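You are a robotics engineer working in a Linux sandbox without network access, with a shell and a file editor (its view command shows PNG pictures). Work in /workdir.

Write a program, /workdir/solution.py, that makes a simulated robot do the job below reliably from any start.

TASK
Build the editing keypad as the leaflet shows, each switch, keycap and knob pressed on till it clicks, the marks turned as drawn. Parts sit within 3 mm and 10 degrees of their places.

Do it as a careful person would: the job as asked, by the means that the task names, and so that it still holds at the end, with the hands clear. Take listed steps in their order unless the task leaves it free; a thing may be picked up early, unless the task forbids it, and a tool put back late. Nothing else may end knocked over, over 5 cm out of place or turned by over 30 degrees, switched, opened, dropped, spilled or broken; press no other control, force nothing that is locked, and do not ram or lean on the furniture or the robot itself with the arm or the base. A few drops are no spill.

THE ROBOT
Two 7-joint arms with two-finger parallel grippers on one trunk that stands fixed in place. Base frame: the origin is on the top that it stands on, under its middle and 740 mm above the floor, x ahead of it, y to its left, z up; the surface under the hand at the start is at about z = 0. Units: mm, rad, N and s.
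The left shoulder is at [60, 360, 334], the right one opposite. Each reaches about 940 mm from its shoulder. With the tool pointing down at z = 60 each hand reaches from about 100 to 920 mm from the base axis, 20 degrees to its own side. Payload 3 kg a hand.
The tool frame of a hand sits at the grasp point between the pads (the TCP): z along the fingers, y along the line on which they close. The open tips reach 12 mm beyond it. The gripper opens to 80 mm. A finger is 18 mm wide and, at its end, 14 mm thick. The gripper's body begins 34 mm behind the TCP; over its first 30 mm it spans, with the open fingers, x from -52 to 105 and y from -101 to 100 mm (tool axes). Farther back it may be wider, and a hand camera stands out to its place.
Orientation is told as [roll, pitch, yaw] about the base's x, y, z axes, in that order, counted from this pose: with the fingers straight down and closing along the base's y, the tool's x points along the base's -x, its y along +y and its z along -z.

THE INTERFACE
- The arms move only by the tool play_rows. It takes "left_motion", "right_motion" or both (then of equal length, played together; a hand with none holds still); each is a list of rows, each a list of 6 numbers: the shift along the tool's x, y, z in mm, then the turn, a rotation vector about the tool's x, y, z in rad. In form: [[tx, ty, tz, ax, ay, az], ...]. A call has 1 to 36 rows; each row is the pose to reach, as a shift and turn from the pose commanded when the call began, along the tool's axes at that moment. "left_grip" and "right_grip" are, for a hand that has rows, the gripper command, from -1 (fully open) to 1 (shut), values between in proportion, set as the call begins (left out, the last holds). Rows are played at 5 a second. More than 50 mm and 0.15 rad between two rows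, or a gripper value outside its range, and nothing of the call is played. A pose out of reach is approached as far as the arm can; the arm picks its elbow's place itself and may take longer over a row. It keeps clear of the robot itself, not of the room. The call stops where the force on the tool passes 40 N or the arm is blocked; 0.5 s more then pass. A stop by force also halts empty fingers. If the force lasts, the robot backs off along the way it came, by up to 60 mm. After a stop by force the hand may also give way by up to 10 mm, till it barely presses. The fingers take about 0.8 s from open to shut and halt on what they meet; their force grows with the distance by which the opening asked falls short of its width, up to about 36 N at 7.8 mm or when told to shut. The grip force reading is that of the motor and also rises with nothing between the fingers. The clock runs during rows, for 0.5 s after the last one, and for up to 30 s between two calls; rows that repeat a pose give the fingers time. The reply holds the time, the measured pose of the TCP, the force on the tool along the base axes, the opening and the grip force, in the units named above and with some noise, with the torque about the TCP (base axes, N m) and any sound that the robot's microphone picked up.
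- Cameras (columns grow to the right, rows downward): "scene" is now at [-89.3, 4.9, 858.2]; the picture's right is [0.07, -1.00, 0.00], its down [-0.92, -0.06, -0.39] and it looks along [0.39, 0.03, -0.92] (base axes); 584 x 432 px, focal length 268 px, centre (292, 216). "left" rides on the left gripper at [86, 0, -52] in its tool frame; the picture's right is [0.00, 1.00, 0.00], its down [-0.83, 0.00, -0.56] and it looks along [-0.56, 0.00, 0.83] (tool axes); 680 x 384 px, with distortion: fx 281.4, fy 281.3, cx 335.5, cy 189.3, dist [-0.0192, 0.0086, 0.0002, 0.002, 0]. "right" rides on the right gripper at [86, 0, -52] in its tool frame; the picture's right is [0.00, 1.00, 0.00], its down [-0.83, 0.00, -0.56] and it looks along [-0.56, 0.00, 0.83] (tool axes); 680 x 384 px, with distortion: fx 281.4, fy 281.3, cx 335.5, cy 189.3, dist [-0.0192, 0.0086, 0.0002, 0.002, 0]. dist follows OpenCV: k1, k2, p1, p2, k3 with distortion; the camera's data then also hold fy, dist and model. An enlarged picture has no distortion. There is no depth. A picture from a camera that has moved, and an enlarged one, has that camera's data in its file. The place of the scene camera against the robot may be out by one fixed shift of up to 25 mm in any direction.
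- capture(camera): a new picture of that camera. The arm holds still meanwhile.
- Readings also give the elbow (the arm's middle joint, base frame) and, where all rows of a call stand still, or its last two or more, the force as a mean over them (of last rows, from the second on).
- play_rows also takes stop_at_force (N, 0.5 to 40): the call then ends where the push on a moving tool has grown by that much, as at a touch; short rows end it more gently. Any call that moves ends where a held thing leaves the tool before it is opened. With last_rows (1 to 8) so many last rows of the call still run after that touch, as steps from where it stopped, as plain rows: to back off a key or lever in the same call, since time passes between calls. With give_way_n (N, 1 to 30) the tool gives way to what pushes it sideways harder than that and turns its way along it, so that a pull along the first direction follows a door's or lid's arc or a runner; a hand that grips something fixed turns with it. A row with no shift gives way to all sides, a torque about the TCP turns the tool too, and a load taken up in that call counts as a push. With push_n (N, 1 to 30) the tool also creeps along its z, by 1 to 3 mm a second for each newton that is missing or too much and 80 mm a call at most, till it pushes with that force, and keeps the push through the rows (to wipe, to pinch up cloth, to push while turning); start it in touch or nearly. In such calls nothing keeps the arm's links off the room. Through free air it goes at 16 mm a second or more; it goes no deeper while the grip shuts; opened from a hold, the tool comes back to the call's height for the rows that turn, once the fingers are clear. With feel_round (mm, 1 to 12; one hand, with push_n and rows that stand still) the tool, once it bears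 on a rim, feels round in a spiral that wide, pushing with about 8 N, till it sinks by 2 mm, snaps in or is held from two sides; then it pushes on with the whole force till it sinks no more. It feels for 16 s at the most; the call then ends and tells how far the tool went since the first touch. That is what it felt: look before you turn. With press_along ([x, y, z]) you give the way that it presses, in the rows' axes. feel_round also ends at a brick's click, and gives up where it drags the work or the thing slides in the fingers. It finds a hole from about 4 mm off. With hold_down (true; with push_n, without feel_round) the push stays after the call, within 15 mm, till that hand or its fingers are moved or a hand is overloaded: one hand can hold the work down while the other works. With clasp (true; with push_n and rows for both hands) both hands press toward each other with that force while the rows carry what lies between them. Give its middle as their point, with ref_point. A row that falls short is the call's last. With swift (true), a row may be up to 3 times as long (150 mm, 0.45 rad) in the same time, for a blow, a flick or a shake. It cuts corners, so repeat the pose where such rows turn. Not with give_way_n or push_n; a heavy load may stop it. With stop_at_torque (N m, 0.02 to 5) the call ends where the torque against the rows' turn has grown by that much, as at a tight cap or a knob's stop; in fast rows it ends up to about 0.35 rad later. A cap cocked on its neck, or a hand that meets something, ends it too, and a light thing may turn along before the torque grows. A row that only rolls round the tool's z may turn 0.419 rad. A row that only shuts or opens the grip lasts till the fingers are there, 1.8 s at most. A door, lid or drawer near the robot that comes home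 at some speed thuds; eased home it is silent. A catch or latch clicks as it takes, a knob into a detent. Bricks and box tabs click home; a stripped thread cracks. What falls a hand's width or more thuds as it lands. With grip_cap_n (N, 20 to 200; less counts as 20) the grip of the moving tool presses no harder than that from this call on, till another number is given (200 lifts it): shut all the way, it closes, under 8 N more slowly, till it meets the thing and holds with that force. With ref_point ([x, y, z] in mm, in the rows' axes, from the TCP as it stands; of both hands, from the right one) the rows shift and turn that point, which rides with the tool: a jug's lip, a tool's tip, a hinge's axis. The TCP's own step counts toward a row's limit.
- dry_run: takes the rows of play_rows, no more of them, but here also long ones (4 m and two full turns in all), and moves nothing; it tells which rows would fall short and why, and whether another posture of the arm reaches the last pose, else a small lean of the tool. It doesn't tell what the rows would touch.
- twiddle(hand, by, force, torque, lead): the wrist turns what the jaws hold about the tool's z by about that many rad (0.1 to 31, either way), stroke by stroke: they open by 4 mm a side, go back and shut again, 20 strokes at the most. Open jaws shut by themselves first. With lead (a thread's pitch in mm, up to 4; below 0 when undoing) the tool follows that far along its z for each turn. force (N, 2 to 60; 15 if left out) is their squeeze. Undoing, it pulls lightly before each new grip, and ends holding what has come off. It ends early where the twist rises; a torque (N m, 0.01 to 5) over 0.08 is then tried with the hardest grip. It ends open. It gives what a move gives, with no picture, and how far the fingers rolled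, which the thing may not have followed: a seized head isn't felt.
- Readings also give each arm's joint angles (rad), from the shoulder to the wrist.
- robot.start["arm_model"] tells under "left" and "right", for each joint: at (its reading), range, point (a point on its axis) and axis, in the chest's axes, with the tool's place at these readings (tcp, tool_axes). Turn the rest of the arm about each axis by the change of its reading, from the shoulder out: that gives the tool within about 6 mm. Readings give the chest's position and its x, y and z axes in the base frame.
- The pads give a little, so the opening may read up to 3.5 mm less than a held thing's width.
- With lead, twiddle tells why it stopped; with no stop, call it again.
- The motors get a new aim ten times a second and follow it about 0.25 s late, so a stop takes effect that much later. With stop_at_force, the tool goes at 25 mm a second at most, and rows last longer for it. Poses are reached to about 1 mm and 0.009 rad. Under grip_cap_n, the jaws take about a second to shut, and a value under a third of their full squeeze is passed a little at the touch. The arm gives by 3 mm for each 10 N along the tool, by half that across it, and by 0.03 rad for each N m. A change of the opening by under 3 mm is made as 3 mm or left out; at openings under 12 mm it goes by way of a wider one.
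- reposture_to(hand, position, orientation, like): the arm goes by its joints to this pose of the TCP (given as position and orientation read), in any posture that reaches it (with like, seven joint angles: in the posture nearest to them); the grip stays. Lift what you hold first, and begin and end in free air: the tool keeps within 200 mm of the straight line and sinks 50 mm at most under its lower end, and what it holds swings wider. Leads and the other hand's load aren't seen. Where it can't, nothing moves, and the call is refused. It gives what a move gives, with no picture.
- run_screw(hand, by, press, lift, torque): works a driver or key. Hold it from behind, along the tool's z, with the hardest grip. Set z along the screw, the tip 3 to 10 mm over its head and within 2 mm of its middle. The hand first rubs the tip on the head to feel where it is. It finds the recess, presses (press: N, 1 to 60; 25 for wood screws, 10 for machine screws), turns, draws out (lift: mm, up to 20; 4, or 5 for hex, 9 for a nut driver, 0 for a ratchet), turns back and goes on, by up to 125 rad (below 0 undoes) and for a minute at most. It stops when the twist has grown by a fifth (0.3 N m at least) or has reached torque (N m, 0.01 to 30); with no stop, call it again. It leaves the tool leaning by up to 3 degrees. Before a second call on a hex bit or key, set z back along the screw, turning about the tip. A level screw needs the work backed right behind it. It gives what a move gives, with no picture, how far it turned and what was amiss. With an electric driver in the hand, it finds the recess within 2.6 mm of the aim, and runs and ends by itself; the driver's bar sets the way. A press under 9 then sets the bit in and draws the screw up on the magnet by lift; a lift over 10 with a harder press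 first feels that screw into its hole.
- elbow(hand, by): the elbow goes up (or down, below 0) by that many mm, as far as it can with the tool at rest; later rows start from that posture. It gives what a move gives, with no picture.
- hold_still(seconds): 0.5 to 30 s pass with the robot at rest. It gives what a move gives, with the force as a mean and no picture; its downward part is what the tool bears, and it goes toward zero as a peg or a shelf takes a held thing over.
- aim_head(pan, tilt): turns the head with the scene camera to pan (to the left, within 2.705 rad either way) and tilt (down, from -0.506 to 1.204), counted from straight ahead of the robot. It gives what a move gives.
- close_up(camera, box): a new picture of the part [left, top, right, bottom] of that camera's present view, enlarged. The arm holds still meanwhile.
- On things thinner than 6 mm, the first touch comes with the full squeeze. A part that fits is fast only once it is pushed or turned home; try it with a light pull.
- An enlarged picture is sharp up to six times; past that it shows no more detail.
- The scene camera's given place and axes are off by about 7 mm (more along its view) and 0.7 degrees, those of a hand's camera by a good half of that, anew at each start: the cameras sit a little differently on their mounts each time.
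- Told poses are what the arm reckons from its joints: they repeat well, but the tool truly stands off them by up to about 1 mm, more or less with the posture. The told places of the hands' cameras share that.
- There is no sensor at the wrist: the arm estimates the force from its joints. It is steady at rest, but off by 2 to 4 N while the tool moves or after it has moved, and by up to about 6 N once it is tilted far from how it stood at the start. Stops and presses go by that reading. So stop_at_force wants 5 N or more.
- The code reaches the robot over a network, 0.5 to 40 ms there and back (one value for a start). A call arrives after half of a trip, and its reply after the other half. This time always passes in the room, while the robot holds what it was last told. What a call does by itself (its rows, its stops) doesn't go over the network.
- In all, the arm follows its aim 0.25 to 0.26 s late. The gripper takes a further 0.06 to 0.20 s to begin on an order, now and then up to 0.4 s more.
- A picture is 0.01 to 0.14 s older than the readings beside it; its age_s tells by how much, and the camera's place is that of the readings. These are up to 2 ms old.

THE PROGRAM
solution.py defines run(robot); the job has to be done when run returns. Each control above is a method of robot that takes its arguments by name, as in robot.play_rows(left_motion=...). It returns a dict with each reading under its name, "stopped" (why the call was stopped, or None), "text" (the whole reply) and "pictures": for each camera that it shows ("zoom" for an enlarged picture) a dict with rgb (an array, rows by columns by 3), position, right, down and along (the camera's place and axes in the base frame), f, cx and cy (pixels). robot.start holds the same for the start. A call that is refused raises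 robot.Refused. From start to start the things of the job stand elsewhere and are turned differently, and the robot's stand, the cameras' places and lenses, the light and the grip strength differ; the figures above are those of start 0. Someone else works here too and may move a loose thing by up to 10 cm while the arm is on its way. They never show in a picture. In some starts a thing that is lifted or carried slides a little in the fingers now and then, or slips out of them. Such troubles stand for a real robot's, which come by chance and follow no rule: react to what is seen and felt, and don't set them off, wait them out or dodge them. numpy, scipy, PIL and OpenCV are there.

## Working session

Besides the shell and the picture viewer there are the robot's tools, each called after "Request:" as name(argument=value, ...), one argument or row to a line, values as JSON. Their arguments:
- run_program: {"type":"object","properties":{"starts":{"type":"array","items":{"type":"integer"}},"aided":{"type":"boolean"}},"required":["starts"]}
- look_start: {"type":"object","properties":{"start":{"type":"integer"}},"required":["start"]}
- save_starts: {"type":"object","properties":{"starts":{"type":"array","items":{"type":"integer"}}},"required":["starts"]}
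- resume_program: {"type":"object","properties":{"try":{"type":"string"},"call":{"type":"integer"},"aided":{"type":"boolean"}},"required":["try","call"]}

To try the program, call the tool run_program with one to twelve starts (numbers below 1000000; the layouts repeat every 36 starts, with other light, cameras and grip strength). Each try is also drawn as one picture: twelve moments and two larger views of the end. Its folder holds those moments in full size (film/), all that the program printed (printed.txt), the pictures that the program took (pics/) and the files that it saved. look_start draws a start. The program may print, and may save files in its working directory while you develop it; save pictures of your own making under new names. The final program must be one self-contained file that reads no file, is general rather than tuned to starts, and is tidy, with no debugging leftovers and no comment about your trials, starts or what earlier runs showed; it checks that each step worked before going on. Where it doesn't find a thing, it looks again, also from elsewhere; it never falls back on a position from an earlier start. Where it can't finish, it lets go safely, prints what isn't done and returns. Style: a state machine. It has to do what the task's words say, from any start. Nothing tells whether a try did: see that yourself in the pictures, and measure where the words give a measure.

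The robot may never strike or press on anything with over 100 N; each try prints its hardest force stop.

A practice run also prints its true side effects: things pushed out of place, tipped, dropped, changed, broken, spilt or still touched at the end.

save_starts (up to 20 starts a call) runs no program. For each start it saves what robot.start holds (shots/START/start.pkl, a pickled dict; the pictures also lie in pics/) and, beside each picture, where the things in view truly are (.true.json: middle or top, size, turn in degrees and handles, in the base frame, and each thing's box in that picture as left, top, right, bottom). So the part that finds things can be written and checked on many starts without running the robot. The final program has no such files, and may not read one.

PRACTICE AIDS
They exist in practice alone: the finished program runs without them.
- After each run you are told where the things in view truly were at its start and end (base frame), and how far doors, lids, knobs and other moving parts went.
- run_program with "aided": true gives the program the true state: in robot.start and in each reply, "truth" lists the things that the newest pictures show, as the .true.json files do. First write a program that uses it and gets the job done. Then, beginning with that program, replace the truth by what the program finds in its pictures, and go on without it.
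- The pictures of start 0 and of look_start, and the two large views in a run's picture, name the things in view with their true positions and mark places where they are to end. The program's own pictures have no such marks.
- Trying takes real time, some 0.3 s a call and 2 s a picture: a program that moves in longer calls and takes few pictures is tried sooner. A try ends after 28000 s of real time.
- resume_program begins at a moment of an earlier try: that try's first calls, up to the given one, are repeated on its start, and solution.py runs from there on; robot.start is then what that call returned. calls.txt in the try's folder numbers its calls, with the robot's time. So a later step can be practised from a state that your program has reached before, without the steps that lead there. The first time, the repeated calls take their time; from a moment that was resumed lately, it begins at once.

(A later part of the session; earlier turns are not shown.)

```bash
cd /workdir && cat src/50_arms.py src/60_bench.py
```

```text
# ---------------------------------------------------------------- arms

TIPS = 12.5   # how far the finger tips reach beyond the tool's origin
CARRY = 68.0  # the height of the tool at which a held part clears everything on the case
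SHOULDER_Z, WRIST_BACK, WRIST_ASIDE = 334.0, 207.0, 88.0  # the wrist's middle lies behind the tool and off its axis

# The gripper as blocks (lowest and highest corner, tool axes): body, the box on its back, camera, wrist.
HAND_BLOCKS = np.array([[(-22, -102, -110), (22, 102, -34)], [(-52, -18, -77), (-28, 18, -40)],
                        [(70, -16, -80), (94, 16, -43)], [(94, -16, -80), (107, 16, -54)],
                        [(-60, -60, -250), (60, 60, -110)]], float)
FINGER_BLOCKS = np.array([[(-9, 0, -9), (9, 14.5, TIPS)], [(-10.5, 4, -34), (10.5, 25.5, -6)]], float)
HAND_POINTS = np.vstack([grid(*block, spacing) for block, spacing in zip(HAND_BLOCKS, (15, 12, 14, 14, 60))]
                        + [at_height(disc(90), -112)])
FINGER_POINTS = np.vstack([grid(*block, spacing) for block, spacing in zip(FINGER_BLOCKS, (5, 11))])
PALM, *FINGER = [prism(rectangle(low[0], high[0], low[1], high[1]), low[2], high[2])
                 for low, high in (HAND_BLOCKS[0], *FINGER_BLOCKS)]


def hand_points(opening):
    finger = FINGER_POINTS + (0, opening / 2, 0)
    return np.vstack([HAND_POINTS, finger, finger * (1, -1, 1)])


def stance(position, yaw, pitch=0.0):
    """A pose of the tool as (x, y, z, yaw, pitch)."""
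    return np.r_[position, yaw, pitch]


def pose_of(at):
    return tool_pose(at[:3], at[3], at[4])


def stance_of(pose):
    return stance(pose.p, pose.yaw, np.arcsin(pose.R[2, 0]))


def at_level(at, z):
    return np.r_[at[:2], z, at[3:]]


def raised(at, by):
    return at_level(at, at[2] + by)


def backed(at, rise):
    """The stance in which the hand is this much higher, drawn back along its fingers."""
    return at + np.r_[rise * np.tan(at[4]) * np.array([np.cos(at[3]), np.sin(at[3])]), rise, 0, 0]


def hover(at):
    """The stance from which the tool comes down on this one."""
    return backed(at, max(CARRY - at[2], min(30, 90 - at[2]), 0))


def sweep(at, opening, shutting):
    """Points of the hand in a stance and on its way down to it; if it is `shutting`, also between its fingers."""
    between = grid((-9, -opening / 2, -9), (9, opening / 2, TIPS), 6)
    points = pose_of(at)(np.vstack([hand_points(opening)] + [between] * shutting))
    rises = (0, 9, 18, 32) if at[4] and at[2] < 50 else (0,)
    return np.vstack([points + (backed(at, rise) - at)[:3] for rise in rises])


def zoom_box(view, points, margin):
    """The part of a camera's view that holds these points with `margin` mm round them."""
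    pixels = view.project(points)
    pad = margin * view.scale(np.mean(points, 0))
    low, high = pixels.min(0) - pad, pixels.max(0) + pad
    half = view.size / 2 * np.clip(((high - low) / view.size).max(), 1 / 6, 1)
    middle = np.clip((low + high) / 2, half, view.size - half)
    return [int(round(value)) for value in np.r_[middle - half, middle + half]]


class Arm:
    """One arm with its gripper and camera."""

    def __init__(self, robot, side):
        self.robot, self.side, self.sign = robot, side, 1 if side == "left" else -1
        self.shoulder = np.array(robot.start["arm_model"][side]["point"][0][:2])
        self.clicked, self.shut = False, False
        self.read(robot.start)
        self.aim = self.pose
        self.lens = View(robot.start["pictures"][side])
        self.mount = self.pose.inverse() @ self.lens.told
        self.fix, self.calibrated = np.zeros(6), False
        self.ready = stance((330, 0, 200), 0)
        self.park = stance((330, 560 * self.sign, 240), 0.6 * self.sign)

    def read(self, reply):
        axes = Rotation.from_euler("xyz", reply[self.side + "_orientation"]).as_matrix() @ TOOL_DOWN
        self.pose = Pose(reply[self.side + "_position"], axes)
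        self.width, self.joints = reply[self.side + "_width"], reply[self.side + "_joint angles"]
        self.force = np.array(reply[self.side + "_contact_force"])  #DBG
        self.stopped = reply["stopped"]
        self.clicked = self.clicked or "snap" in str(reply.get("heard"))
        self.time = reply["time"]  #DBG
        if self.stopped or reply.get("heard"): log("   .", self.side, self.time, self.stopped, reply.get("heard"), self.pose.p, self.force, self.width)  #DBG

    @property
    def at(self):
        return stance_of(self.aim)

    @property
    def holding(self):
        return self.shut and self.width > 4

    @property
    def slouches(self):
        """Whether the elbow has drifted so far aside that joints may meet their limits."""
        return max(abs(self.joints[2]), abs(self.joints[4])) > 0.6

    def bearing(self, at):
        return np.arctan2(*(at[:2] - self.shoulder)[::-1])

    def twist(self, at):
        """How far a stance turns the wrist from the middle of its range."""
        return wrap(at[3] - self.bearing(at) + self.sign * QUARTER / 2)

    def wrist(self, at):
        """Where a stance puts the middle of the wrist, counted from the shoulder."""
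        tool = pose_of(at).moved(-np.r_[self.shoulder, SHOULDER_Z])
        inward = tool.inverse().p[:2]
        return tool((*WRIST_ASIDE * inward / np.linalg.norm(inward), -WRIST_BACK))

    def strain(self, at):
        """By how much a stance brings the wrist nearer to the shoulder than the arm folds.
        Fingers that point away from the shoulder need more room."""
        outward = -np.sin(at[4]) * np.cos(at[3] - self.bearing(at))
        return 214 + 120 * max(0, outward) - np.linalg.norm(self.wrist(at))

    def porch(self, bearing, yaw, z):
        """A stance at this bearing from the shoulder in which the arm is free to swing round."""
        return stance((*self.shoulder + 330 * np.array([np.cos(bearing), np.sin(bearing)]), z), yaw)

    def swung(self, at, bearing):
        """The same stance, swung round the shoulder to this bearing."""
        swing = bearing - self.bearing(at)
        return np.r_[self.shoulder + turn(swing * UP)[:2, :2] @ (at[:2] - self.shoulder), at[2], at[3] + swing, at[4]]

    def wound(self, at):
        """The same stance with its yaw counted within the range of the wrist."""
        return np.r_[at[:3], self.bearing(at) - self.sign * QUARTER / 2 + self.twist(at), at[4]]

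    def trace(self, path, step, swing, start=None):
        """Stances along the path from where the arm is, no more than `step` mm and `swing` rad apart."""
        here, trace = self.wound(self.at if start is None else start), []
        for there in map(self.wound, path):
            if np.linalg.norm(there[:2] - here[:2]) < 30 and abs(wrap(there[3] - here[3])) < 0.3:
                there[3] = here[3] + wrap(there[3] - here[3])
            count = max(1, int(np.ceil(max(np.linalg.norm((there - here)[:3]) / step,
                                           np.linalg.norm((there - here)[3:]) / swing))))
            trace += list(np.linspace(here, there, count + 1)[1:])
            here = there
        return trace

    def rows(self, trace, swing):
        """The rows that play a trace. If the tool has been knocked askew, they first turn it back by easy steps."""
        steps = [self.aim.step_to(pose_of(at)) for at in trace]
        shares = np.linspace(0, 1, 2 + int(np.linalg.norm(steps[0][3:]) / (swing + 0.01)))[1:-1]
        return {self.side + "_motion": [step.tolist() for step in (*np.outer(shares, steps[0]), *steps)]}

    def trouble(self, path):
        """What keeps the arm from following the path, or None."""
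        try:
            reply = self.robot.dry_run(**self.rows(self.trace(path, 150, 0.7), 0.7))
        except self.robot.Refused as refusal:
            return str(refusal)
        return reply.get(self.side + " hand would fall short")

    def move(self, *path, rest=0, opening=None, step=45.0, **options):
        """Follows the path and stays at its end for `rest` rows; tells whether the tool got there."""
        trace = self.trace(path, step, 0.135)
        trace += trace[-1:] * rest
        if opening is not None:
            options[self.side + "_grip"], self.shut = 1 - opening / 40, opening == 0
        for first in range(0, len(trace), 32):
            piece = trace[first:first + 32]
            reply = self.robot.play_rows(**self.rows(piece, 0.135), **options)
            self.read(reply)
            self.aim = pose_of(piece[-1])
            miss = 0 if "stop_at_force" in options else apart(self.aim, self.pose)
            if not self.stopped and miss > 5: log("   ASTRAY", self.aim.step_to(self.pose), np.array(self.joints), {k: v for k, v in reply.items() if not k.startswith(("left_", "right_", "chest", "head", "text", "pictures", "time"))})  #DBG
            if self.stopped or miss > 3.5 or "commanded pose" in reply["text"]:
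                self.aim = self.pose
            if self.stopped or miss > 8:
                return False
        return True

    def creep(self, goal, heights, tolerance, point=np.zeros(3)):
        """Comes down on a stance by way of these heights over it, trimming its aim at each so that
        `point` (tool axes) gets to where it should. The last step is repeated if it ends too far off."""
        trim = np.zeros(5)
        for height in (*heights, *heights[-1:] * 3):
            wanted = backed(goal, height)
            if not self.move(wanted + trim, step=4, stop_at_force=8):
                return False
            miss = self.pose(point) - pose_of(wanted)(point)
            if np.linalg.norm(miss) > 8:
                self.aim = self.pose
                return False
            trim[:4] -= 0.5 * np.r_[miss, wrap(self.pose.yaw - wanted[3])]
            if height == heights[-1] and np.all(np.abs(miss) < tolerance):
                break
        log("    creep", self.pose(point) - pose_of(wanted)(point), np.degrees(pose_of(wanted).step_to(self.pose)[3:]))  #DBG
        return True

    def touch_down(self, z, force=6):
        """Sinks slowly toward this height until the tool meets something with this force."""
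        self.move(at_level(self.at, z), step=1.3, stop_at_force=force)

    def circle(self, z, radius):
        """Sinks toward this height and draws a small circle, so that a part that bears on a rim finds its way in."""
        centre = at_level(self.at, z)
        ring = [centre + np.r_[offset, 0, 0, 0] for offset in disc(radius, 8) if radius]
        self.move(centre, *ring, *ring[:1], centre, step=1.0, stop_at_force=28)

    def grip(self, opening):
        """Takes any load off the tool, then opens or shuts the fingers."""
        if self.pose.p[2] - self.at[2] > 1:
            self.move(at_level(self.at, self.pose.p[2]))
        self.move(raised(self.at, 0.4 if opening else 0), rest=2, opening=opening)

    def rise(self, z=CARRY):
        """Draws back along the fingers to this height, unless the tool is there already."""
        return self.at[2] > z - 1 or self.move(backed(self.at, z - self.at[2]), step=20, rest=1)

    def reposture(self, at):
        """Goes to a stance in free air with the elbow up; tells whether that was possible."""
        at = self.wound(at)
        reach, rise = np.linalg.norm(at[:2] - self.shoulder) - WRIST_ASIDE, at[2] + WRIST_BACK - SHOULDER_Z
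        span = min(np.hypot(reach, rise), 715)
        lift = np.arctan2(reach, rise) - np.arccos(np.clip((span ** 2 - 47600) / (653 * span), -1, 1)) - 0.255
        bend = np.pi + 0.467 - np.arccos(np.clip((260900 - span ** 2) / 256600, -1, 1))
        like = [-self.sign * self.bearing(at), lift, 0, min(bend, 3), 0, np.pi - lift - bend,
                self.sign * (at[3] - self.bearing(at))]
        try:
            self.read(self.robot.reposture_to(hand=self.side, position=at[:3].tolist(), like=list(map(float, like)),
                                              orientation=[0.0, float(at[4]), float(wrap(at[3]))]))
        except self.robot.Refused:
            log("   reposture refused")  #DBG
            return False
        self.aim = self.pose
        return not self.stopped

    def look(self, points=None, margin=0.0):
        """A picture from the hand's camera, enlarged round `points` if they are given."""
        if points is None:
            picture = self.robot.capture(camera=self.side)["pictures"][self.side]
        else:
            self.lens.camera = (self.pose @ self.mount).nudged(self.fix)
            box = zoom_box(self.lens, np.array(points), margin)
            picture = self.robot.close_up(camera=self.side, box=box)["pictures"]["zoom"]
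        view = View(picture, self.fix)
        view.tool = view.told @ self.mount.inverse()
        fingers = [view.tool @ Pose.flat(0, 0, 0, yaw) @ Pose((0, self.width / 2, 0)) for yaw in (0, np.pi)]
        view.screens = [(PALM, view.tool)] + [(solid, finger) for solid in FINGER for finger in fingers]
        return view


# ---------------------------------------------------------------- the bench

ARM_FOOT = prism(np.vstack([disc(75), rectangle(-155, 9, -96, 96)]), -1, SHOULDER_Z)
MAST = prism(disc(52), -1, 800)
# The robot keeps its hands out of a barrel round the base of each arm: heights, and the radius at each.
KEEP_OUT = (15, 33, 70, 130), (80, 96, 97, 91)


def clearances(points, things):
    """By how much the points clear each of these low (solid, pose) pairs."""
    low = points[points[:, 2] < 66]
    for body, pose in things:
        near = low[np.linalg.norm(low - pose(body.middle), axis=1) < body.radius + 3]
        yield body.gap(pose.inverse()(near)) - 0.7 if len(near) else np.inf


class Bench:
    """What is known of the things on the table, and how much room they leave."""

    def __init__(self, shoulders):
        self.slots, self.parts, self.case, self.leaflet = make_slots(), [], None, None
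        self.feet = [(ARM_FOOT, np.r_[shoulder, 0]) for shoulder in shoulders] + [(MAST, np.zeros(3))]
        self.posts = [(shoulder, 100.0) for shoulder in shoulders] + [(np.zeros(2), 50.0)]
        self.barrels = [shoulder + (6.5, -6 * np.sign(shoulder[1])) for shoulder in shoulders]
        self.leaflet_margin, self.right_edge = 45.0, TABLE_AREA[0, 1]
        self.daring = 0.0  # how far into the barrels a hand may try to reach

    @property
    def wall(self):
        return self.leaflet.p[0] + LEAFLET_DEPTH if self.leaflet else TABLE_AREA[1, 0]

    def keypad(self):
        """The case and all that is on it, as (solid, pose) pairs."""
        return ([(body, self.case) for body in (CASE_BODY, *SHAFT_BODIES)]
                + [(slot.kind.body, self.case @ slot.home) for slot in self.slots if slot.filled])

    def screens(self):
        return self.keypad() + [(LEAFLET_BODY, self.leaflet)] * bool(self.leaflet)

    def solids(self):
        """All known things, as (solid, pose) pairs; the case itself comes first."""
        return self.screens() + [(part.kind.body, part.pose) for part in self.parts]

    def vacant(self, points):
        """Those of the points that could be the middle of a part."""
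        gaps = [solid.gaps(pose.inverse()(points)) for solid, pose in self.solids()]
        return points[np.min(gaps + [points[:, 2]], 0) > 1.5]

    def supports(self, part):
        """Whether there is something under a part that it can rest on."""
        over_case = CASE_BODY.gap(self.case.inverse()([part.middle * (1, 1, 0) + UP])) < 8
        return -2.5 < part.bottom < (46 if over_case else 3)

    def middle_of(self, slot):
        return (self.case @ slot.home)(slot.kind.middle)

    def sits_in(self, part, slot):
        off = np.abs(part.pose.p - self.case(slot.home.p))
        return part.kind is slot.kind and part.pose.R[2, 2] > 0.98 and np.all(off < (6, 6, 2))

    def shows(self, view, slot):
        """Whether a view shows the part of a slot in its place, with its mark turned the right way."""
        marks, home = slot.kind.shape.marks, self.case @ slot.home
        pose, edges = fit([view], Shape([], marks) if marks else slot.kind.shape, home,
                          np.array([2, 2, 0.05, 1e-5, 1e-5, 0.1]), (4, 2, 1, 0.5))
        log("    after", home.step_to(pose)[:3], float(np.degrees(home.step_to(pose)[5])), agreement(edges, pose, bool(marks)))  #DBG
        return agreement(edges, pose, bool(marks)) > 0.6 and apart(home, pose, 20) < 5

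    def oddness(self, view, centre, half, slack):
        eye = self.case.inverse()(view.camera.p)
        walls = [wall for wall in CASE_WALLS if (eye - wall.middle)[:2] @ wall.middle[:2] > 0]
        known = self.solids()[1:] + [(detail, self.case) for detail in walls + CASE_DETAILS]
        return Oddness(view, centre, half, known, slack)

    def suspects(self, view, centre, half, slack=2.0):
        """(strength, point) wherever the view shows what may be an unknown part, on the table or on the case."""
        points = at_height(grid(centre[:2] - half, centre[:2] + half, 4), 8)
        points = points[self.on_table(points)]
        points[CASE_BODY.gaps(self.case.inverse()(points)) < 0, 2] += PLATE_Z + 2
        points = points[~view.hidden(points, [(CASE_BODY, self.case)])]
        strengths, found = self.oddness(view, np.r_[centre[:2], 8], np.add(half, 25), slack).at(points), []
        while len(points) and strengths.max() > 0.03:
            found.append((strengths.max(), points[strengths.argmax()]))
            strengths[np.linalg.norm(points - found[-1][1], axis=1) < 25] = 0
        return found + self.covered(view)

    def covered(self, view):
        """(strength, point) at each socket where the view fails to show the hole, or the mark of what sits in it."""
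        shape = case_shape(self.slots)
        case = view.inside(view.project(self.case.p)) and fit_case(view, shape, [self.case], 2.0, 0.005)
        if not case:
            return []
        edges = Edges(view, shape, case)
        edges.measure(case, 0.8)
        marks = [edges.marked & edges.in_view & np.all(np.abs(edges.points[:, :2] - spot) < 10, 1) for spot in SOCKETS]
        return [(0.7 - edges.support(case, mark), case(edges.points[mark].mean(0) + 6 * UP))
                for mark in marks if mark.sum() > 11]

    def add(self, found):
        """Takes in new sightings. They replace what was known at their places, and of the same keycap."""
        def outdates(new, old):
            return np.linalg.norm(old.middle - new.middle) < 14 or new.kind is old.kind and new.kind in KEYCAPS

        self.parts = found + [old for old in self.parts if not any(outdates(new, old) for new in found)]

    def forget(self, part):
        self.parts = [other for other in self.parts if other is not part]

    def note(self, view, centre, half):
        """Takes in the standing parts that a view shows within `half` of `centre`, and returns them."""
        found = [part for part in find_parts(view, centre, half) if self.on_table(part.pose.p)
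                 and not view.hidden(part.pose([(0, 0, part.kind.face)]), self.screens() + view.screens, 3.0)[0]]
        self.add(found)
        return found

    def recognise(self, view, part):
        """A standing part as a view shows it now, or None if it is gone."""
        found = [new for new in self.note(view, part.middle, (45, 45))
                 if new.kind is part.kind and np.linalg.norm(new.middle - part.middle) < 14]
        if not found:
            pose, edges = fit([view], part.kind.shape, part.pose, reaches=(2.5, 1.2, 0.6, 0.5))
            found = [new for new in [Part(part.kind, pose, likeness(part.kind, pose, edges))] if borne_out(new, view)]
            self.add(found)
        return found[0] if found else None

    def on_table(self, points):
        """Which of the points lie over the table, and not over the robot."""
        points = points[..., :2]
        low, high = (TABLE_AREA[0, 0], self.right_edge + 20), (self.wall - 20, self.right_edge + TABLE_WIDTH - 60)
        return np.all([np.all((points > low) & (points < high), -1)]
                      + [np.linalg.norm(points - post, axis=-1) > 0.9 * radius for post, radius in self.posts], 0)

    def fixed_room(self, points):
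        """By how much the points clear the table, the robot, the leaflet and the walls behind and to the left."""
        gaps = [points[:, 2].min(), self.right_edge + TABLE_WIDTH + 50 - points[:, 1].max()]
        gaps += [foot.gap(points - place) for foot, place in self.feet]
        radii = np.interp(points[:, 2], *KEEP_OUT) - self.daring
        gaps += [(np.linalg.norm(points[:, :2] - barrel, axis=1) - radii).min() for barrel in self.barrels]
        if self.leaflet:
            gaps.append(LEAFLET_BODY.gap(self.leaflet.inverse()(points)) - self.leaflet_margin)
            gaps.append(self.wall - points[:, 0].max() - self.leaflet_margin)
        return min(gaps)

    def hand_room(self, at, opening):
        """By how much the hand in a stance clears the fixed things."""
        return self.fixed_room(pose_of(at)(hand_points(opening)))

    def room(self, at, opening, spare=None):
        """By how much the hand clears everything in a stance and on its way down to it. With a part to `spare`,
        that doesn't count, and there has to be nothing else between the fingers."""
        gap = self.hand_room(at, opening)
        if gap < -1:
            return gap
        points = sweep(at, opening, bool(spare))
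        things = self.keypad() + [(part.kind.body, part.pose) for part in self.parts if part is not spare]
        return min(self.fixed_room(points), *clearances(points, things))

    def blockers(self, points, spare):
        """The loose parts, but for one to `spare`, that any of these points would meet."""
        others = [part for part in self.parts if part is not spare]
        gaps = clearances(points, [(part.kind.body, part.pose) for part in others])
        return [part for part, gap in zip(others, gaps) if gap < 0]

    def free_spots(self, spare, cases=()):
        """Places for a part; first those with plenty of room round them and in easy reach of both arms.
        `cases` are further poses of the case to keep away from."""
        spots = grid((180, -340), (440, 480), 10)
        gaps = [(np.linalg.norm(spots - post, axis=1) - 2 * radius - 120) / 4 for post, radius in self.posts]
        gaps.append(8 - np.maximum(np.abs(spots[:, 1] - 20) - 280, 0) / 8)
        gaps += [np.linalg.norm(spots - part.middle[:2], axis=1) - 48 for part in self.parts + [spare]]
        gaps += [CASE_BODY.gaps(case.inverse()(at_height(spots, 1))) - 60 for case in (self.case, *cases)]
        if self.leaflet:
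            gaps.append(LEAFLET_BODY.gaps(self.leaflet.inverse()(at_height(spots, 1))) - 85)
        merit = np.minimum(np.min(gaps, 0), 8) - 0.02 * np.linalg.norm(spots - spare.middle[:2], axis=1)
        chosen = []
        while len(chosen) < 24 and len(spots):
            chosen.append(spots[merit.argmax()])
            others = np.linalg.norm(spots - chosen[-1], axis=1) > 55
            spots, merit = spots[others], merit[others]
        return chosen

    def neighbours(self, parts):
        return [other for other in self.parts
                if other not in parts and any(np.linalg.norm(other.middle - part.middle) < 45 for part in parts)]

    def case_places(self):
        """Other poses on the table that the case could be slid to, the least different first."""
        steps = grid((-90, -90, -0.45), (90, 90, 0.45), (15, 15, 0.15))
        for x, y, yaw in sorted(steps, key=lambda step: np.linalg.norm(step * (1, 1, 100)))[1:]:
            case = Pose.flat(*self.case.p + (x, y, 0), self.case.yaw + yaw)
            if self.fixed_room(case(at_height(grid(-CASE_HALF, CASE_HALF, 20), PLATE_Z))) > 10:
                yield case

    def in_the_way(self, case):
        """The loose parts that the case would meet on its way to this pose."""
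        step = self.case.step_to(case)
        poses = [self.case.nudged(share * step) for share in (0.25, 0.5, 0.75, 1)]
        middles = np.reshape([part.middle for part in self.parts], (-1, 3))
        now, *later = (CASE_BODY.gaps(pose.inverse()(middles)) for pose in [self.case] + poses)
        return list(itertools.compress(self.parts, np.min(later, 0) < np.minimum(now - 1, 20)))

    def empty_slots(self):
        return [slot for slot in self.slots if not slot.filled]

    def next_slots(self):
        """The empty slots of the first step of the leaflet that isn't done."""
        empty = self.empty_slots()
        return [slot for slot in empty if slot.kind.group == empty[0].kind.group]

    def missing(self):
        """The kinds of the parts that are needed and not known, one entry for each such part."""
        needed = collections.Counter(slot.kind for slot in self.empty_slots())
        return list((needed - collections.Counter(part.kind for part in self.parts)).elements())
```

```bash
cd /workdir && cat src/70_plans.py src/75_crew.py
```

```text
# ---------------------------------------------------------------- plans

PLAY = 7.5  # how much wider than a part the fingers open for it
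PITCHES = (-0.5, 0.85)  # beyond these the camera or the back of the hand meets the table
# Ways to lean the hand: its pitch; how far the fingers lap over the part's middle; and how far the hand stays
# to one side, as a share of what the open fingers allow, so that one of them sweeps the part in.
LEANS = [(0, 9, 0), (0, 5, 0), (0, 13, 0), (-0.3, 6, 0), (0.35, 6, 0), (0.6, 5, 0)]
LEANS += itertools.product((-0.5, 0.85, 0.95), (8, 5, 2.5), (0,))
LEANS += itertools.product((-0.5, 0.85, 0.95), (10, 7), (0.5, -0.5, 1, -1))
SKEWS = (0, 0.2, -0.2, 0.4, -0.4, 0.6, -0.6)


class Grip:
    """A way to take something: the tool's stance, the thing's width between the fingers, and how far it lies
    from their middle. They open to `gape` to take it, and to `opening` to let it go."""

    def __init__(self, at, width, aside=0.0, awkwardness=0.0):
        self.at, self.width, self.aside, self.awkwardness = at, width, aside, awkwardness
        self.opening, self.gape = width + PLAY, width + PLAY + 2 * abs(aside)

    def holding(self, pose):
        """Where a thing that lies at this pose will be in the tool's axes once the fingers have shut."""
        return (pose_of(self.at).inverse() @ pose).moved((0, -self.aside, 0))


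def finger_edge(pitch, height):
    """How far the fingers of a leaning hand reach ahead of the tool's origin, this high over their lowest corner."""
    sine, cosine = np.sin(abs(pitch)), np.cos(pitch)
    return TIPS * sine - 9 * cosine + min(height / max(sine, 0.01), 18) * cosine


def grips(points, yaws, tips, skews=(0,), leans=LEANS, awkward=0.0):
    """Grips on the body that the points span, with the tool at about one of these yaws and the finger tips
    at one of these heights."""
    found, middle = [], (points.min(0) + points.max(0)) / 2
    for yaw, skew in itertools.product(yaws, skews):
        ahead, across = turn((0, 0, yaw + skew))[:2, :2].T
        width = np.ptp(points[:, :2] @ across)
        for (pitch, lap, side), z in itertools.product(leans, tips):
            aside, height = side * (80 - PLAY - width) / 2, z + TIPS * np.cos(pitch) + 9 * abs(np.sin(pitch))
            short = (finger_edge(pitch, max(middle[2] - z, 2)) - lap) * (-1 if pitch < 0 else 1)
            awkwardness = abs(pitch) + 2 * abs(skew) + 0.01 * (lap - 9) ** 2 + 0.7 * abs(side) + 0.15 * (z - tips[0])
            at = stance((*middle[:2] + short * ahead - aside * across, height), yaw + skew, pitch)
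            found.append(Grip(at, width, aside, awkward + awkwardness))
    return found


def part_grips(part, plain=False):
    """Grips that close on two opposite sides of a part, however it lies; if `plain`, only upright, square ones."""
    kind, axes = part.kind, part.pose.R.T
    if kind.period:
        sides = [axis for axis in axes if abs(axis[2]) < 0.72]
    else:
        sides = disc(1)[:12] if abs(axes[2, 2]) > 0.9 else [np.cross(axes[2], UP), axes[2]]
    yaws = [np.arctan2(side[1], side[0]) + flip for side in sides for flip in (QUARTER, -QUARTER)]
    if plain:
        return grips(part.pose(kind.points), yaws, [kind.tips], leans=LEANS[:1])
    points = part.pose(kind.points)
    tips = np.arange(part.bottom + (0.8 if part.standing else 1.2), points[:, 2].max() - 6, 2.5)
    return grips(points, yaws, tips[:3] if part.standing else tips, SKEWS if len(sides) < 3 else (0,))


class Job:
    """One carry: the arm takes the part with this grip to the stance `goal`, over a slot or on a free spot.
    Without a part, it slides the case by its shafts. Of the jobs of two arms, the one of less `cost` is preferred."""

    def __init__(self, part, grip, goal, slot=None, cost=0.0):
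        self.part, self.grip, self.goal, self.slot, self.cost = part, grip, goal, slot, cost
        self.held = part and grip.holding(part.pose)
        self.way, self.tries = None, 0

    def follow(self, part):
        """Moves the grip to where a standing part has been seen to be."""
        shift, yaw = part.pose.p - self.part.pose.p, part.pose.yaw - self.part.pose.yaw
        yaw = wrap(yaw, part.kind.period) if part.kind.period and self.slot else 0
        self.grip.at = self.grip.at + np.r_[shift[:2], 0, yaw, 0]
        self.part = part


class Planner:
    """Finds ways and jobs for one arm that keep clear of the bench and that the arm can reach."""

    def __init__(self, arm, bench):
        self.arm, self.bench = arm, bench
        self.setbacks = []  # the stances in which something went wrong

    def mistrust(self, at):
        return sum(np.linalg.norm((at - bad)[:2]) < 12 and abs(wrap(at[3] - bad[3])) + abs(at[4] - bad[4]) < 0.25
                   for bad in self.setbacks)

    def trouble_with(self, grip):
        return grip.awkwardness + 2 * self.mistrust(grip.at) + max(0, self.arm.strain(hover(grip.at))) / 30

    def reaches(self, at, strain=55.0):
        """Whether a stance lies within the span of the arm and the turn of its wrist, with at most this strain,
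        and keeps the forearm well over the bench."""
        wrist = self.arm.wrist(at)
        return (np.linalg.norm(wrist) < 700 - 70 * abs(at[4]) and wrist[2] + SHOULDER_Z > 105
                and abs(self.arm.twist(at)) < 2.75 and self.arm.strain(hover(at)) < strain and self.mistrust(at) < 2)

    def fits(self, at, opening, spare=None, strain=55.0):
        return self.reaches(at, strain) and self.bench.room(at, opening, spare) > 0

    def easiest(self, stances):
        """Those of the stances that the open hand fits in; first the ones that don't strain the arm."""
        return sorted((at for at in stances if self.fits(at, 80)), key=lambda at: max(0, self.arm.strain(at)))

    def way(self, goal, before=()):
        """Waypoints to above `goal`, from where the arm is or from the end of the path `before`; or None."""
        arm, over = self.arm, hover(goal)
        start = before[-1] if before else arm.at
        hub = np.r_[arm.ready[:2], max(start[2], over[2])]
        swing = np.linspace(*[(arm.bearing(at), arm.wound(at)[3]) for at in (start, over)], 5)
        paths = [[over], [np.r_[hub, start[3:]], np.r_[hub, goal[3:]], over],
                 [arm.porch(bearing, yaw, 150) for bearing, yaw in swing] + [over]]
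        paths += [[arm.swung(backed(at, 15), angle) for angle, _ in swing] + [over] for at in (start, over) if at[4]]
        traces = [[start] + arm.trace(path, 30, 0.2, start) for path in paths]
        least = min(0, self.bench.room(start, 40) - 1)
        for path, trace in sorted(zip(paths, traces), key=lambda pair: max(0, *map(arm.strain, pair[1])) // 15):
            if all(self.bench.room(at, 40) > least for at in trace):
                trouble = arm.trouble([*before, *path, goal])
                if trouble: log("      x", arm.side, goal, len(path), str(trouble)[:150])  #DBG
                if not trouble:
                    return path
        return None

    def viewpoints(self, point, height):
        """Stances at this height from which the hand's camera sees a point well, each from another side."""
        arm, choices, sides = self.arm, [], []
        offsets = at_height(grid((-150, -150), (150, 150), 25), height - point[2])
        for turned, pitch in itertools.product((0, -1.9, 1.5, -1, 0.8, -2.8), (0.15, 0.6, -0.2)):
            yaw = arm.bearing(point) + arm.sign * turned
            camera = tool_pose(point, yaw, pitch) @ arm.mount
            x, y, z = camera.inverse()(point - offsets).T
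            for offset in offsets[(np.abs(x) < 0.7 * z) & (y > -0.4 * z) & (y < 0.15 * z)]:
                at, side = stance(point + offset, yaw, pitch), camera.p + offset - point
                cost = np.linalg.norm(offset[:2]) / 60 + 0.1 * abs(turned) + 2 * abs(pitch - 0.15)
                choices.append((cost + max(0, arm.strain(at)) / 20, at, side / np.linalg.norm(side)))
        for _, at, side in sorted(choices, key=lambda choice: choice[0]):
            if all(side @ other < 0.82 for other in sides) and self.fits(at, 80):
                sides.append(side)
                yield at

    def over_slot(self, slot, case, margin=0.0):
        """The stances in which the fingers can bring a part into a slot: they close across the rows."""
        position = case((*slot.home.p[:2], slot.rim + slot.kind.tips + TIPS))
        stances = [stance(position, case.yaw + yaw) for yaw in (0, np.pi)]
        return [at for at in stances if self.reaches(at, -margin) and self.bench.hand_room(at, 30) > margin]

    def takes(self, part, spare):
        """The upright, square grips with which the hand gets at a standing part."""
        return (grip for grip in part_grips(part, plain=True) if self.fits(grip.at, grip.gape, spare, 15))

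    def placings(self, part, slots, spare):
        """Jobs that take a standing part straight to one of these slots."""
        case, period = self.bench.case, part.kind.period
        for grip, slot in itertools.product(self.takes(part, spare), slots):
            for goal in self.over_slot(slot, case) if slot.kind is part.kind else ():
                if not period or abs(wrap(part.pose.yaw + goal[3] - grip.at[3] - case.yaw, period)) < 0.1:
                    yield Job(part, grip, goal, slot)

    def fitting(self, parts, slots):
        """The placings of all these parts, the handiest first."""
        def effort(job):
            arm, take, goal = self.arm, job.grip.at, job.goal
            turns = np.abs(np.diff([arm.wound(at)[3] for at in (arm.at, take, goal)])).sum()
            return (slots.index(job.slot) + turns + 0.3 * abs(arm.twist(goal)) + np.linalg.norm((take - goal)[:2]) / 200
                    + 5 * (self.mistrust(take) + self.mistrust(goal)))

        return sorted((job for part in parts for job in self.placings(part, slots, part)), key=effort)

    def landings(self, part, held, opening, pitch, spots, drawback):
        """Stances of this pitch that set a held part on one of the spots, the best first.
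        `drawback` tells how bad it is to leave the part at a pose."""
        found = []
        for rank, spot in enumerate(spots):
            for yaw in self.bench.case.yaw + np.arange(4) * QUARTER:
                tool = tool_pose((0, 0, 0), yaw, pitch)
                lowest = min((tool @ held)(part.kind.points)[:, 2].min(), tool(hand_points(opening))[:, 2].min() - 0.5)
                at = stance((*spot - (tool @ held)(part.kind.middle)[:2], -lowest), yaw, pitch)
                if self.fits(at, opening + 4, part, 0):
                    found.append((abs(self.arm.twist(at)) + 0.7 * rank + drawback(pose_of(at) @ held), at))
            if sum(cost < 0.7 * rank + 2 for cost, _ in found) > 3:
                break
        return [at for cost, at in sorted(found, key=lambda entry: entry[0]) if cost < np.inf]

    def shifting(self, part, spots, drawback):
        """Jobs that bring a part to one of these spots, and as far toward upright as the hand can roll it."""
        choices, across = [], max(0, -self.arm.sign * part.middle[1] - 150) / 200
        for grip in part_grips(part):
            axis = pose_of(grip.at).R.T @ part.pose.R[:, 2]
            pitch = np.clip(np.arctan2(axis[0], -axis[2]), *PITCHES) if abs(axis[1]) < 0.8 else grip.at[4]
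            tilt = np.arccos(np.clip(tool_pose((0, 0, 0), 0, pitch).R[2] @ axis, -1, 1))
            choices.append((self.trouble_with(grip) + 3 * tilt, grip, pitch))
        choices.sort(key=lambda choice: choice[0])
        possible = ((cost, grip, pitch) for cost, grip, pitch in choices if self.fits(grip.at, grip.gape, part))
        for cost, grip, pitch in itertools.islice(possible, 60):
            for goal in self.landings(part, grip.holding(part.pose), grip.opening, pitch, spots, drawback)[:2]:
                yield Job(part, grip, goal, cost=cost + across)

    def sliding(self, target):
        """Jobs that slide the case to this pose by both its shafts, or else by one."""
        case, leans = self.bench.case, [lean for lean in LEANS if not lean[2]]
        ends = [case(at_height(disc(3, 8) + spot, SHAFT_Z - 4)) for spot in SHAFTS]
        choices = grips(np.vstack(ends), (case.yaw, case.yaw + np.pi), [PLATE_Z + 5], leans=leans)
        for end in ends:
            choices += grips(end, np.arange(12) * np.pi / 6, [PLATE_Z + 5], leans=leans, awkward=1.5)
        for grip in sorted(choices, key=self.trouble_with):
            grip.opening = grip.gape = grip.gape + 5
            goal = stance_of(target @ case.inverse() @ pose_of(grip.at))
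            if self.fits(grip.at, grip.gape) and self.reaches(goal) and self.bench.hand_room(goal, grip.gape) > 0:
                yield Job(None, grip, goal, cost=self.trouble_with(grip))

    def first_possible(self, jobs):
        """The first of the jobs for which the arm has a way to the thing and on to the goal."""
        ways = {}
        for job in itertools.islice(jobs, 400):
            at = job.grip.at.tobytes()
            if self.mistrust(job.goal) < 2 and len(ways) < 60:
                job.way = ways[at] = ways[at] if at in ways else self.way(job.grip.at)
                if job.way and self.way(job.goal, job.way + [job.grip.at, job.way[-1]]):
                    return job
                if job.way:
                    self.setbacks.append(job.goal)
        return None


# ---------------------------------------------------------------- looking round

HAND_LEEWAY = np.array([4, 4, 7, 0.01, 0.01, 0.01, 10, 10, 1.0, 0.002, 0.002, 0.05])
SCENE_LEEWAY = np.array([20, 20, 20, 0.012, 0.012, 0.012, 0.01, 0.01, 0.01, 1e-5, 1e-5, 1e-5])
HIDDEN_ZONE = np.array([220.0, 400.0, 0.0])  # the left shoulder stands between this and the scene camera


class Crew:
    """The two arms, of which one works while the other is parked, and the looks that they take at the bench."""

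    def __init__(self, robot):
        self.robot = robot
        self.arms = [Arm(robot, "left"), Arm(robot, "right")]
        self.bench = Bench([arm.shoulder for arm in self.arms])
        self.planners = {arm: Planner(arm, self.bench) for arm in self.arms}
        self.arm, self.scene_fix = None, np.zeros(6)

    @property
    def planner(self):
        return self.planners[self.arm]

    def arms_for(self, point):
        """The working arm first, and alone while it holds something; else the one at the handier distance."""
        arms = [self.arm] if self.arm and self.arm.holding else self.arms
        return sorted(arms, key=lambda arm: (arm is not self.arm, abs(np.linalg.norm(arm.shoulder - point[:2]) - 430)))

    def go(self, goal, **options):
        """Brings the working arm over a stance; tells whether it got there."""
        way = self.planner.way(goal)
        return bool(way) and self.arm.move(*way, rest=1, **options)

    def go_ready(self):
        """Brings the working arm to the middle of the table, with its elbow up."""
        arm = self.arm
        arm.rise()
        if not (self.go(arm.ready) or self.go(arm.porch(arm.bearing(arm.at), arm.at[3], arm.ready[2]))):
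            arm.move(at_level(arm.at, arm.ready[2]))
        arm.reposture(arm.ready)

    def use(self, arm):
        """Parks the working arm and brings in this one, or none; tells whether there is one fit for work."""
        if self.arm and (arm is not self.arm or arm.slouches):
            self.go_ready()
        if arm is not self.arm:
            if self.arm:
                self.arm.reposture(self.arm.park)
            self.arm = arm
            if arm:
                arm.reposture(arm.ready)
        return bool(arm) and (arm.calibrated or self.calibrate_hand() or self.calibrate_hand())

    def scene(self, box=None):
        if box is None:
            return View(self.robot.capture(camera="scene")["pictures"]["scene"], self.scene_fix)
        return View(self.robot.close_up(camera="scene", box=box)["pictures"]["zoom"], self.scene_fix)

    def views_of(self, point, height, margin, count):
        """Up to `count` pictures of `margin` mm round a point, from different sides and this high over it."""
        for arm in self.arms_for(point):
            for at in self.planners[arm].viewpoints(point, point[2] + height):
                if count and self.use(arm) and self.go(at, opening=None if arm.holding else 80):
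                    count -= 1
                    yield arm.look([point], margin)

    def measure_case(self, view, height=1.0, tilt=0.002):
        """Finds the case in a picture, where it was or else, if it shows whole, anywhere near.
        Returns the pose at which it shows."""
        shape, case = case_shape(self.bench.slots), self.bench.case
        found = fit_case(view, shape, [case], height, tilt)
        if not found:
            guesses = [guess for guess in guess_case(view, case.p, (110, 110)) if shows_sockets(view, guess)]
            found = fit_case(view, shape, guesses, height, tilt)
        if found:
            log("    case", found.p, float(np.degrees(found.yaw)), found.p - case.p)  #DBG
            self.bench.case = Pose.flat(*found.p, found.yaw)
        return found

    def look_at_case(self):
        return any(self.measure_case(view) for view in self.views_of(self.bench.case.p, 170, 300, 4))

    def calibrate_hand(self):
        """Looks at the case from several stances to learn how the working hand's camera sits.
        What the first pass over the pictures has learnt helps the second to find the case in all of them."""
        arm, bench, views = self.arm, self.bench, []
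        for z, yaw, pitch in ((160, 0, 0), (100, 1.5, 0), (90, 0, 0.5), (110, 0, -0.35), (150, -1.5, 0), (90, -2.9, 0)):
            yaw = arm.bearing(bench.case.p) + arm.sign * yaw
            offsets = np.vstack([(0, 0), disc(45, 8), disc(90, 8)])
            stances = [stance((*bench.case.p[:2] + offset, z), yaw, pitch) for offset in offsets]
            if any(self.go(at) for at in self.planner.easiest(stances)[:3]):
                views.append(arm.look())
        case = bench.case
        for scatter in (60, 6):
            sightings = [(view, self.measure_case(view, 5.0, 0.01)) for view in views]
            sightings = [(view, seen) for view, seen in sightings if seen]
            if len(sightings) > 2:
                poses = [seen for _, seen in sightings]
                case = min(poses, key=lambda pose: sum(apart(pose, other) for other in poses))
                sightings = [(view, seen) for view, seen in sightings if apart(case, seen) < scatter]
            level = Pose.flat(*case.p[:2], 0, case.yaw)
            fixed = len(sightings) > 2 and calibrate(sightings, case_shape(bench.slots), level, HAND_LEEWAY)
            arm.fix, case = fixed or (arm.fix, level)
            log("    fix", arm.side, len(sightings), arm.fix[:3], np.degrees(arm.fix[3:]), case.p, float(np.degrees(case.yaw)), float(np.degrees(case.tilt)), bool(fixed))  #DBG
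            bench.case, arm.calibrated = Pose.flat(*case.p, case.yaw), bool(fixed)
            for view in views:
                view.camera = view.told.nudged(arm.fix)
        return arm.calibrated

    def scan_table(self):
        """Goes over the table piece by piece with the scene camera, taking in the standing parts.
        Returns the places where others may lie."""
        self.use(None)
        bench, whole, size = self.bench, self.scene(), np.array([104, 77])
        self.measure_case(self.scene(zoom_box(whole, bench.case(at_height(CASE_RIM, PLATE_Z)), 60)))
        corners = whole.project(at_height(rectangle(-30, 600, -460, 600), 0))
        low, high = np.maximum(corners.min(0), 0), np.minimum(corners.max(0), whole.size)
        views = [self.scene([int(value) for value in (*corner, *corner + size)])
                 for corner in grid(low, high - size, size - 12)]
        for view in views:
            bench.note(view, *footprint(view))
        log("    parts", [(part.kind.name[:5], *map(int, part.pose.p[:2])) for part in bench.parts], [kind.name for kind in bench.missing()])  #DBG
        return [suspect for view in views for suspect in bench.suspects(view, *footprint(view), 4.0)]

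    def scan_round(self, point, height, half, count):
        """Like scan_table, round one point and with the hands' cameras."""
        suspects = []
        for view in self.views_of(point, height, half, count):
            self.bench.note(view, point, (half, half))
            if not self.bench.missing():
                return []
            suspects += self.bench.suspects(view, point, (half, half))
        return suspects

    def scans(self, lost_at, sure):
        """The suspects of one scan after another, the most promising scans first."""
        self.look_at_case()
        yield [(1.0, lost_at)] * sure
        yield self.scan_round(lost_at, 135, 140, 1)
        yield self.scan_round(self.bench.case((0, 0, PLATE_Z)), 100, 120, 3)
        yield self.scan_table()
        spots = at_height(grid((40, -380), (480, 520), 150), 0)
        for spot in [HIDDEN_ZONE] + sorted(spots, key=lambda spot: np.linalg.norm(spot - lost_at)):
            yield self.scan_round(spot, 135, 120, 1)

    def examine(self, point, poorest):
        """Looks closely at a suspect place and takes in what lies there; tells whether that was a missing part."""
        bench, lack, views, odd = self.bench, len(self.bench.missing()), [], []
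        near = point + grid((-21, -21, -15), (21, 21, 21), 3)
        for view in self.views_of(point, 85, 38, 3):
            bench.note(view, point, (25, 25))
            if len(bench.missing()) < lack:
                return True
            odd.append(bench.oddness(view, point, 50, 1.5).at(near))
            log("      odd", odd[-1].max())  #DBG
            view.screens += bench.solids()
            views.append(view)
        if len(views) < 2:
            return False
        centre = near[np.sum(odd, 0).argmax()]
        middles = bench.vacant(centre + grid((-9, -9, -9), (9, 9, 9), 1))
        kinds = {kind.group: kind for kind in bench.missing()}.values() if len(middles) else ()
        parts = [find_fallen(views, centre, middles, kind) for kind in kinds]
        log("      examined", point, centre, [(part.kind.name, part.middle, round(part.bottom, 1), round(np.degrees(np.arccos(part.pose.R[2, 2]))), round(part.score, 2)) for part in parts])  #DBG
        parts = [part for part in parts if part.score > poorest and bench.supports(part)]
        if parts:
            bench.add([max(parts, key=lambda part: part.score)])
        return bool(parts)

    def hunt(self, lost_at, sure, faintest, poorest):
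        """Looks for the missing parts till one turns up; tells whether one did. It starts at `lost_at`,
        and with a close look if it is `sure` of that place."""
        lack, examined = len(self.bench.missing()), []
        for suspects in self.scans(lost_at, sure):
            if len(self.bench.missing()) < lack:
                return True
            suspects = sorted(suspects, key=lambda suspect: -suspect[0])
            log("    suspects", [(round(s, 2), *map(int, p)) for s, p in suspects[:6]])  #DBG
            for strength, point in suspects[:5]:
                if strength > faintest and all(np.linalg.norm(point - other) > 18 for other in examined):
                    examined.append(point)
                    if self.examine(point, poorest):
                        return True
        return False
```

```bash
cd /workdir && for s in 162 155; do python dev/brief.py "runs/034_start$s" | cut -c1-170; done
```

```text
== runs/034_start162
 <find_case> <ASTRAY> <survey> <search> S <ASTRAY> <search> S S E[sw z-7.1 t107 0.23] S E[] E[sw z3.3 t45 0.34] S E[sw z-5.4 t153 0.12] E[sw z1.3 t121 0.15] E[sw z11.3 t1
319 x22 l case(223,173,0.3)>Non <slide> z0.2 w49.6
345 r swit(359,111)>s1 z0.1 w14.5 <DROP> <search> S S E[sw z-0.6 t100 0.86]
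411 x14 r swit(338,204)>Non z-0.1 w15.5 <search> S E[sw z-0.3 t47 0.89]
462 x10 r swit(379,21)>Non z0.1 w15.0
487 r swit(281,84)>s1 z0.2 w14.5 h-0.0,0.4/1.0 T0.8 C0.9 C3.9 H-0.4* a0.4/1.0
522 r swit(367,-44)>s2 z0.1 w14.5 h0.4,0.2/1.0 T0.6 C0.8 C3.0 H0.2* a0.2/1.0
555 r swit(328,36)>s3 z0.0 w14.5 h0.0,0.4/1.0 T1.1 C1.2 C3.4 H-0.1* a0.2/1.0
587 x6 r swit(240,300)>s4 z-0.4 w14.5 h0.6,0.4/1.0 T3.5 H-0.1* a0.5/1.0
623 l swit(267,545,-0.3)>Non z-0.3 w14.5
678 r swit(380,171)>s5 z0.0 w14.5 h0.2,0.4/1.0 T0.6 C0.6 C3.5 H0.2* a0.4/1.0
724 l swit(392,401)>Non z0.3 w14.5
758 r swit(381,170)>s6 z-0.1 w14.5 h0.1,0.2/1.0 T-0.3 C-0.3 C-0.5 <!!> C2.9 H0.1* a1.0/1.0
805 l swit(456,357)>Non z-0.5 w14.5
840 r swit(379,171)>s7 z-0.4 w14.5 <DROP> <search> S S E[sw z-7.1 t151 0.46] S E[sw z15.8 t110 0.31] E[sw z14.5 t117 0.26] E[sw z-7.3 t71 0.29] S E[sw z-9.6 t71 0.24] E[s
1595 x83 l swit(134,25,-0.5)>Non z0.1 w14.8
1628 r swit(315,-82)>s7 z0.1 w14.5 h0.3,0.2/1.0 T0.8 C1.0 C3.5 H-0.0* a0.4/1.0
1669 l swit(497,431)>Non z-0.1 w14.5
1700 r swit(380,170)>s8 z0.3 w14.5 h0.1,0.5/1.0 T0.5 C0.5 C3.4 H0.5* a1.0/1.0
1741 l swit(197,369,0.8)>Non z0.4 w14.6
1777 r swit(373,52)>s9 z0.3 w14.5 h-0.5,0.5/1.0 T0.1 C1.0 C3.4 H0.0* a0.3/1.0 end 1819.20
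== runs/034_start155
 <find_case> <survey>
49 l swit(308,-190)>s1 z0.5 w14.4 h-0.4,-0.5/1.0 T3.2 H-0.1* a0.8/0.8
87 l swit(281,-36)>s2 z0.3 w14.4 h0.0,-0.5/1.0 T1.2 C3.1 H-0.0* a1.0/1.0
116 l swit(272,125)>s3 z-0.2 w14.4 h0.4,-0.4/1.0 T1.3 C2.8 H-0.5* a0.4/0.9
144 l swit(336,265)>s4 z0.0 w14.4 h0.1,-0.4/1.0 T0.7 C0.7 <!!> C2.7 H-0.2* a0.6/1.0
180 l swit(433,134)>s5 z0.4 w14.4 h0.5,-0.3/1.0 T0.6 C0.7 C3.5 H-0.0* a0.5/0.9
220 r swit(269,202)>s8 z0.0 w14.4 h0.0,-0.4/1.0 T0.6 C3.4 <!!> H-0.4* a0.8/0.8
281 r swit(291,301)>s9 z-0.5 w14.4 h-0.5,-0.1/1.0 T1.4 C3.1 H-1.0* a0.2/0.8
316 r swit(153,261,-0.5)>Non z-0.3 w14.4 <search> S
348 l swit(321,116)>s6 z-0.2 w14.4 h0.2,-0.4/1.0 T1.0 C1.0 C3.0 H-0.3* a0.4/0.8
390 l swit(110,209,-0.5)>Non
398 x4 l swit(111,208,0.6)>Non z0.2 w14.4
429 l swit(320,116)>s7 z0.4 w14.4 <DROP> <search> S S E[sw z0.6 t101 0.86]
457 x10 r swit(249,39,-0.3)>Non z0.1 w14.8
495 l swit(321,53)>s7 z0.0 w14.4 <DROP> <search> S S E[sw z19.2 t103 0.82]
535 x10 l swit(205,-137,-0.5)>Non z-0.0 w0.0 <lose> <search> S E[sw z24.6 t100 0.83]
586 x10 l swit(191,-150,-0.5)>Non z0.4 w0.0 <lose> <search> S E[sw z18.3 t89 0.61] S S E[sw z24.5 t100 0.87]
660 x21 l swit(185,-127,-0.5)>Non z-0.5 w14.8
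694 l swit(321,-96)>s7 z-0.1 w14.4 h0.4,-0.6/1.0 T0.3 C0.4 C2.8 H-0.3* a0.1/0.9
728 l gree(268,85)>gre z0.5 w0.0 <lose> <search> S E[gr z1.8 t82 0.15]
763 x10 l gree(263,160)>gre z-0.3 w17.1 h-0.5,-0.1/1.0 T2.7 P4.2* a0.2/1.0
799 l blac(397,-220)>bla z0.3 w17.1 h0.2,-0.1/1.0 T2.3 P4.8* a0.8/1.0
823 l blue(416,-258)>blu z3.0 w17.1 h0.8,-0.2/1.0 <DROP> <search> S S E[bl z32.0 t55 0.4] S E[bl z17.7 t89 0.38] E[bl z-1.2 t6 0.5] S E[bl z-8.8 t65 0.26] E[bl z7 t82 0.2
```

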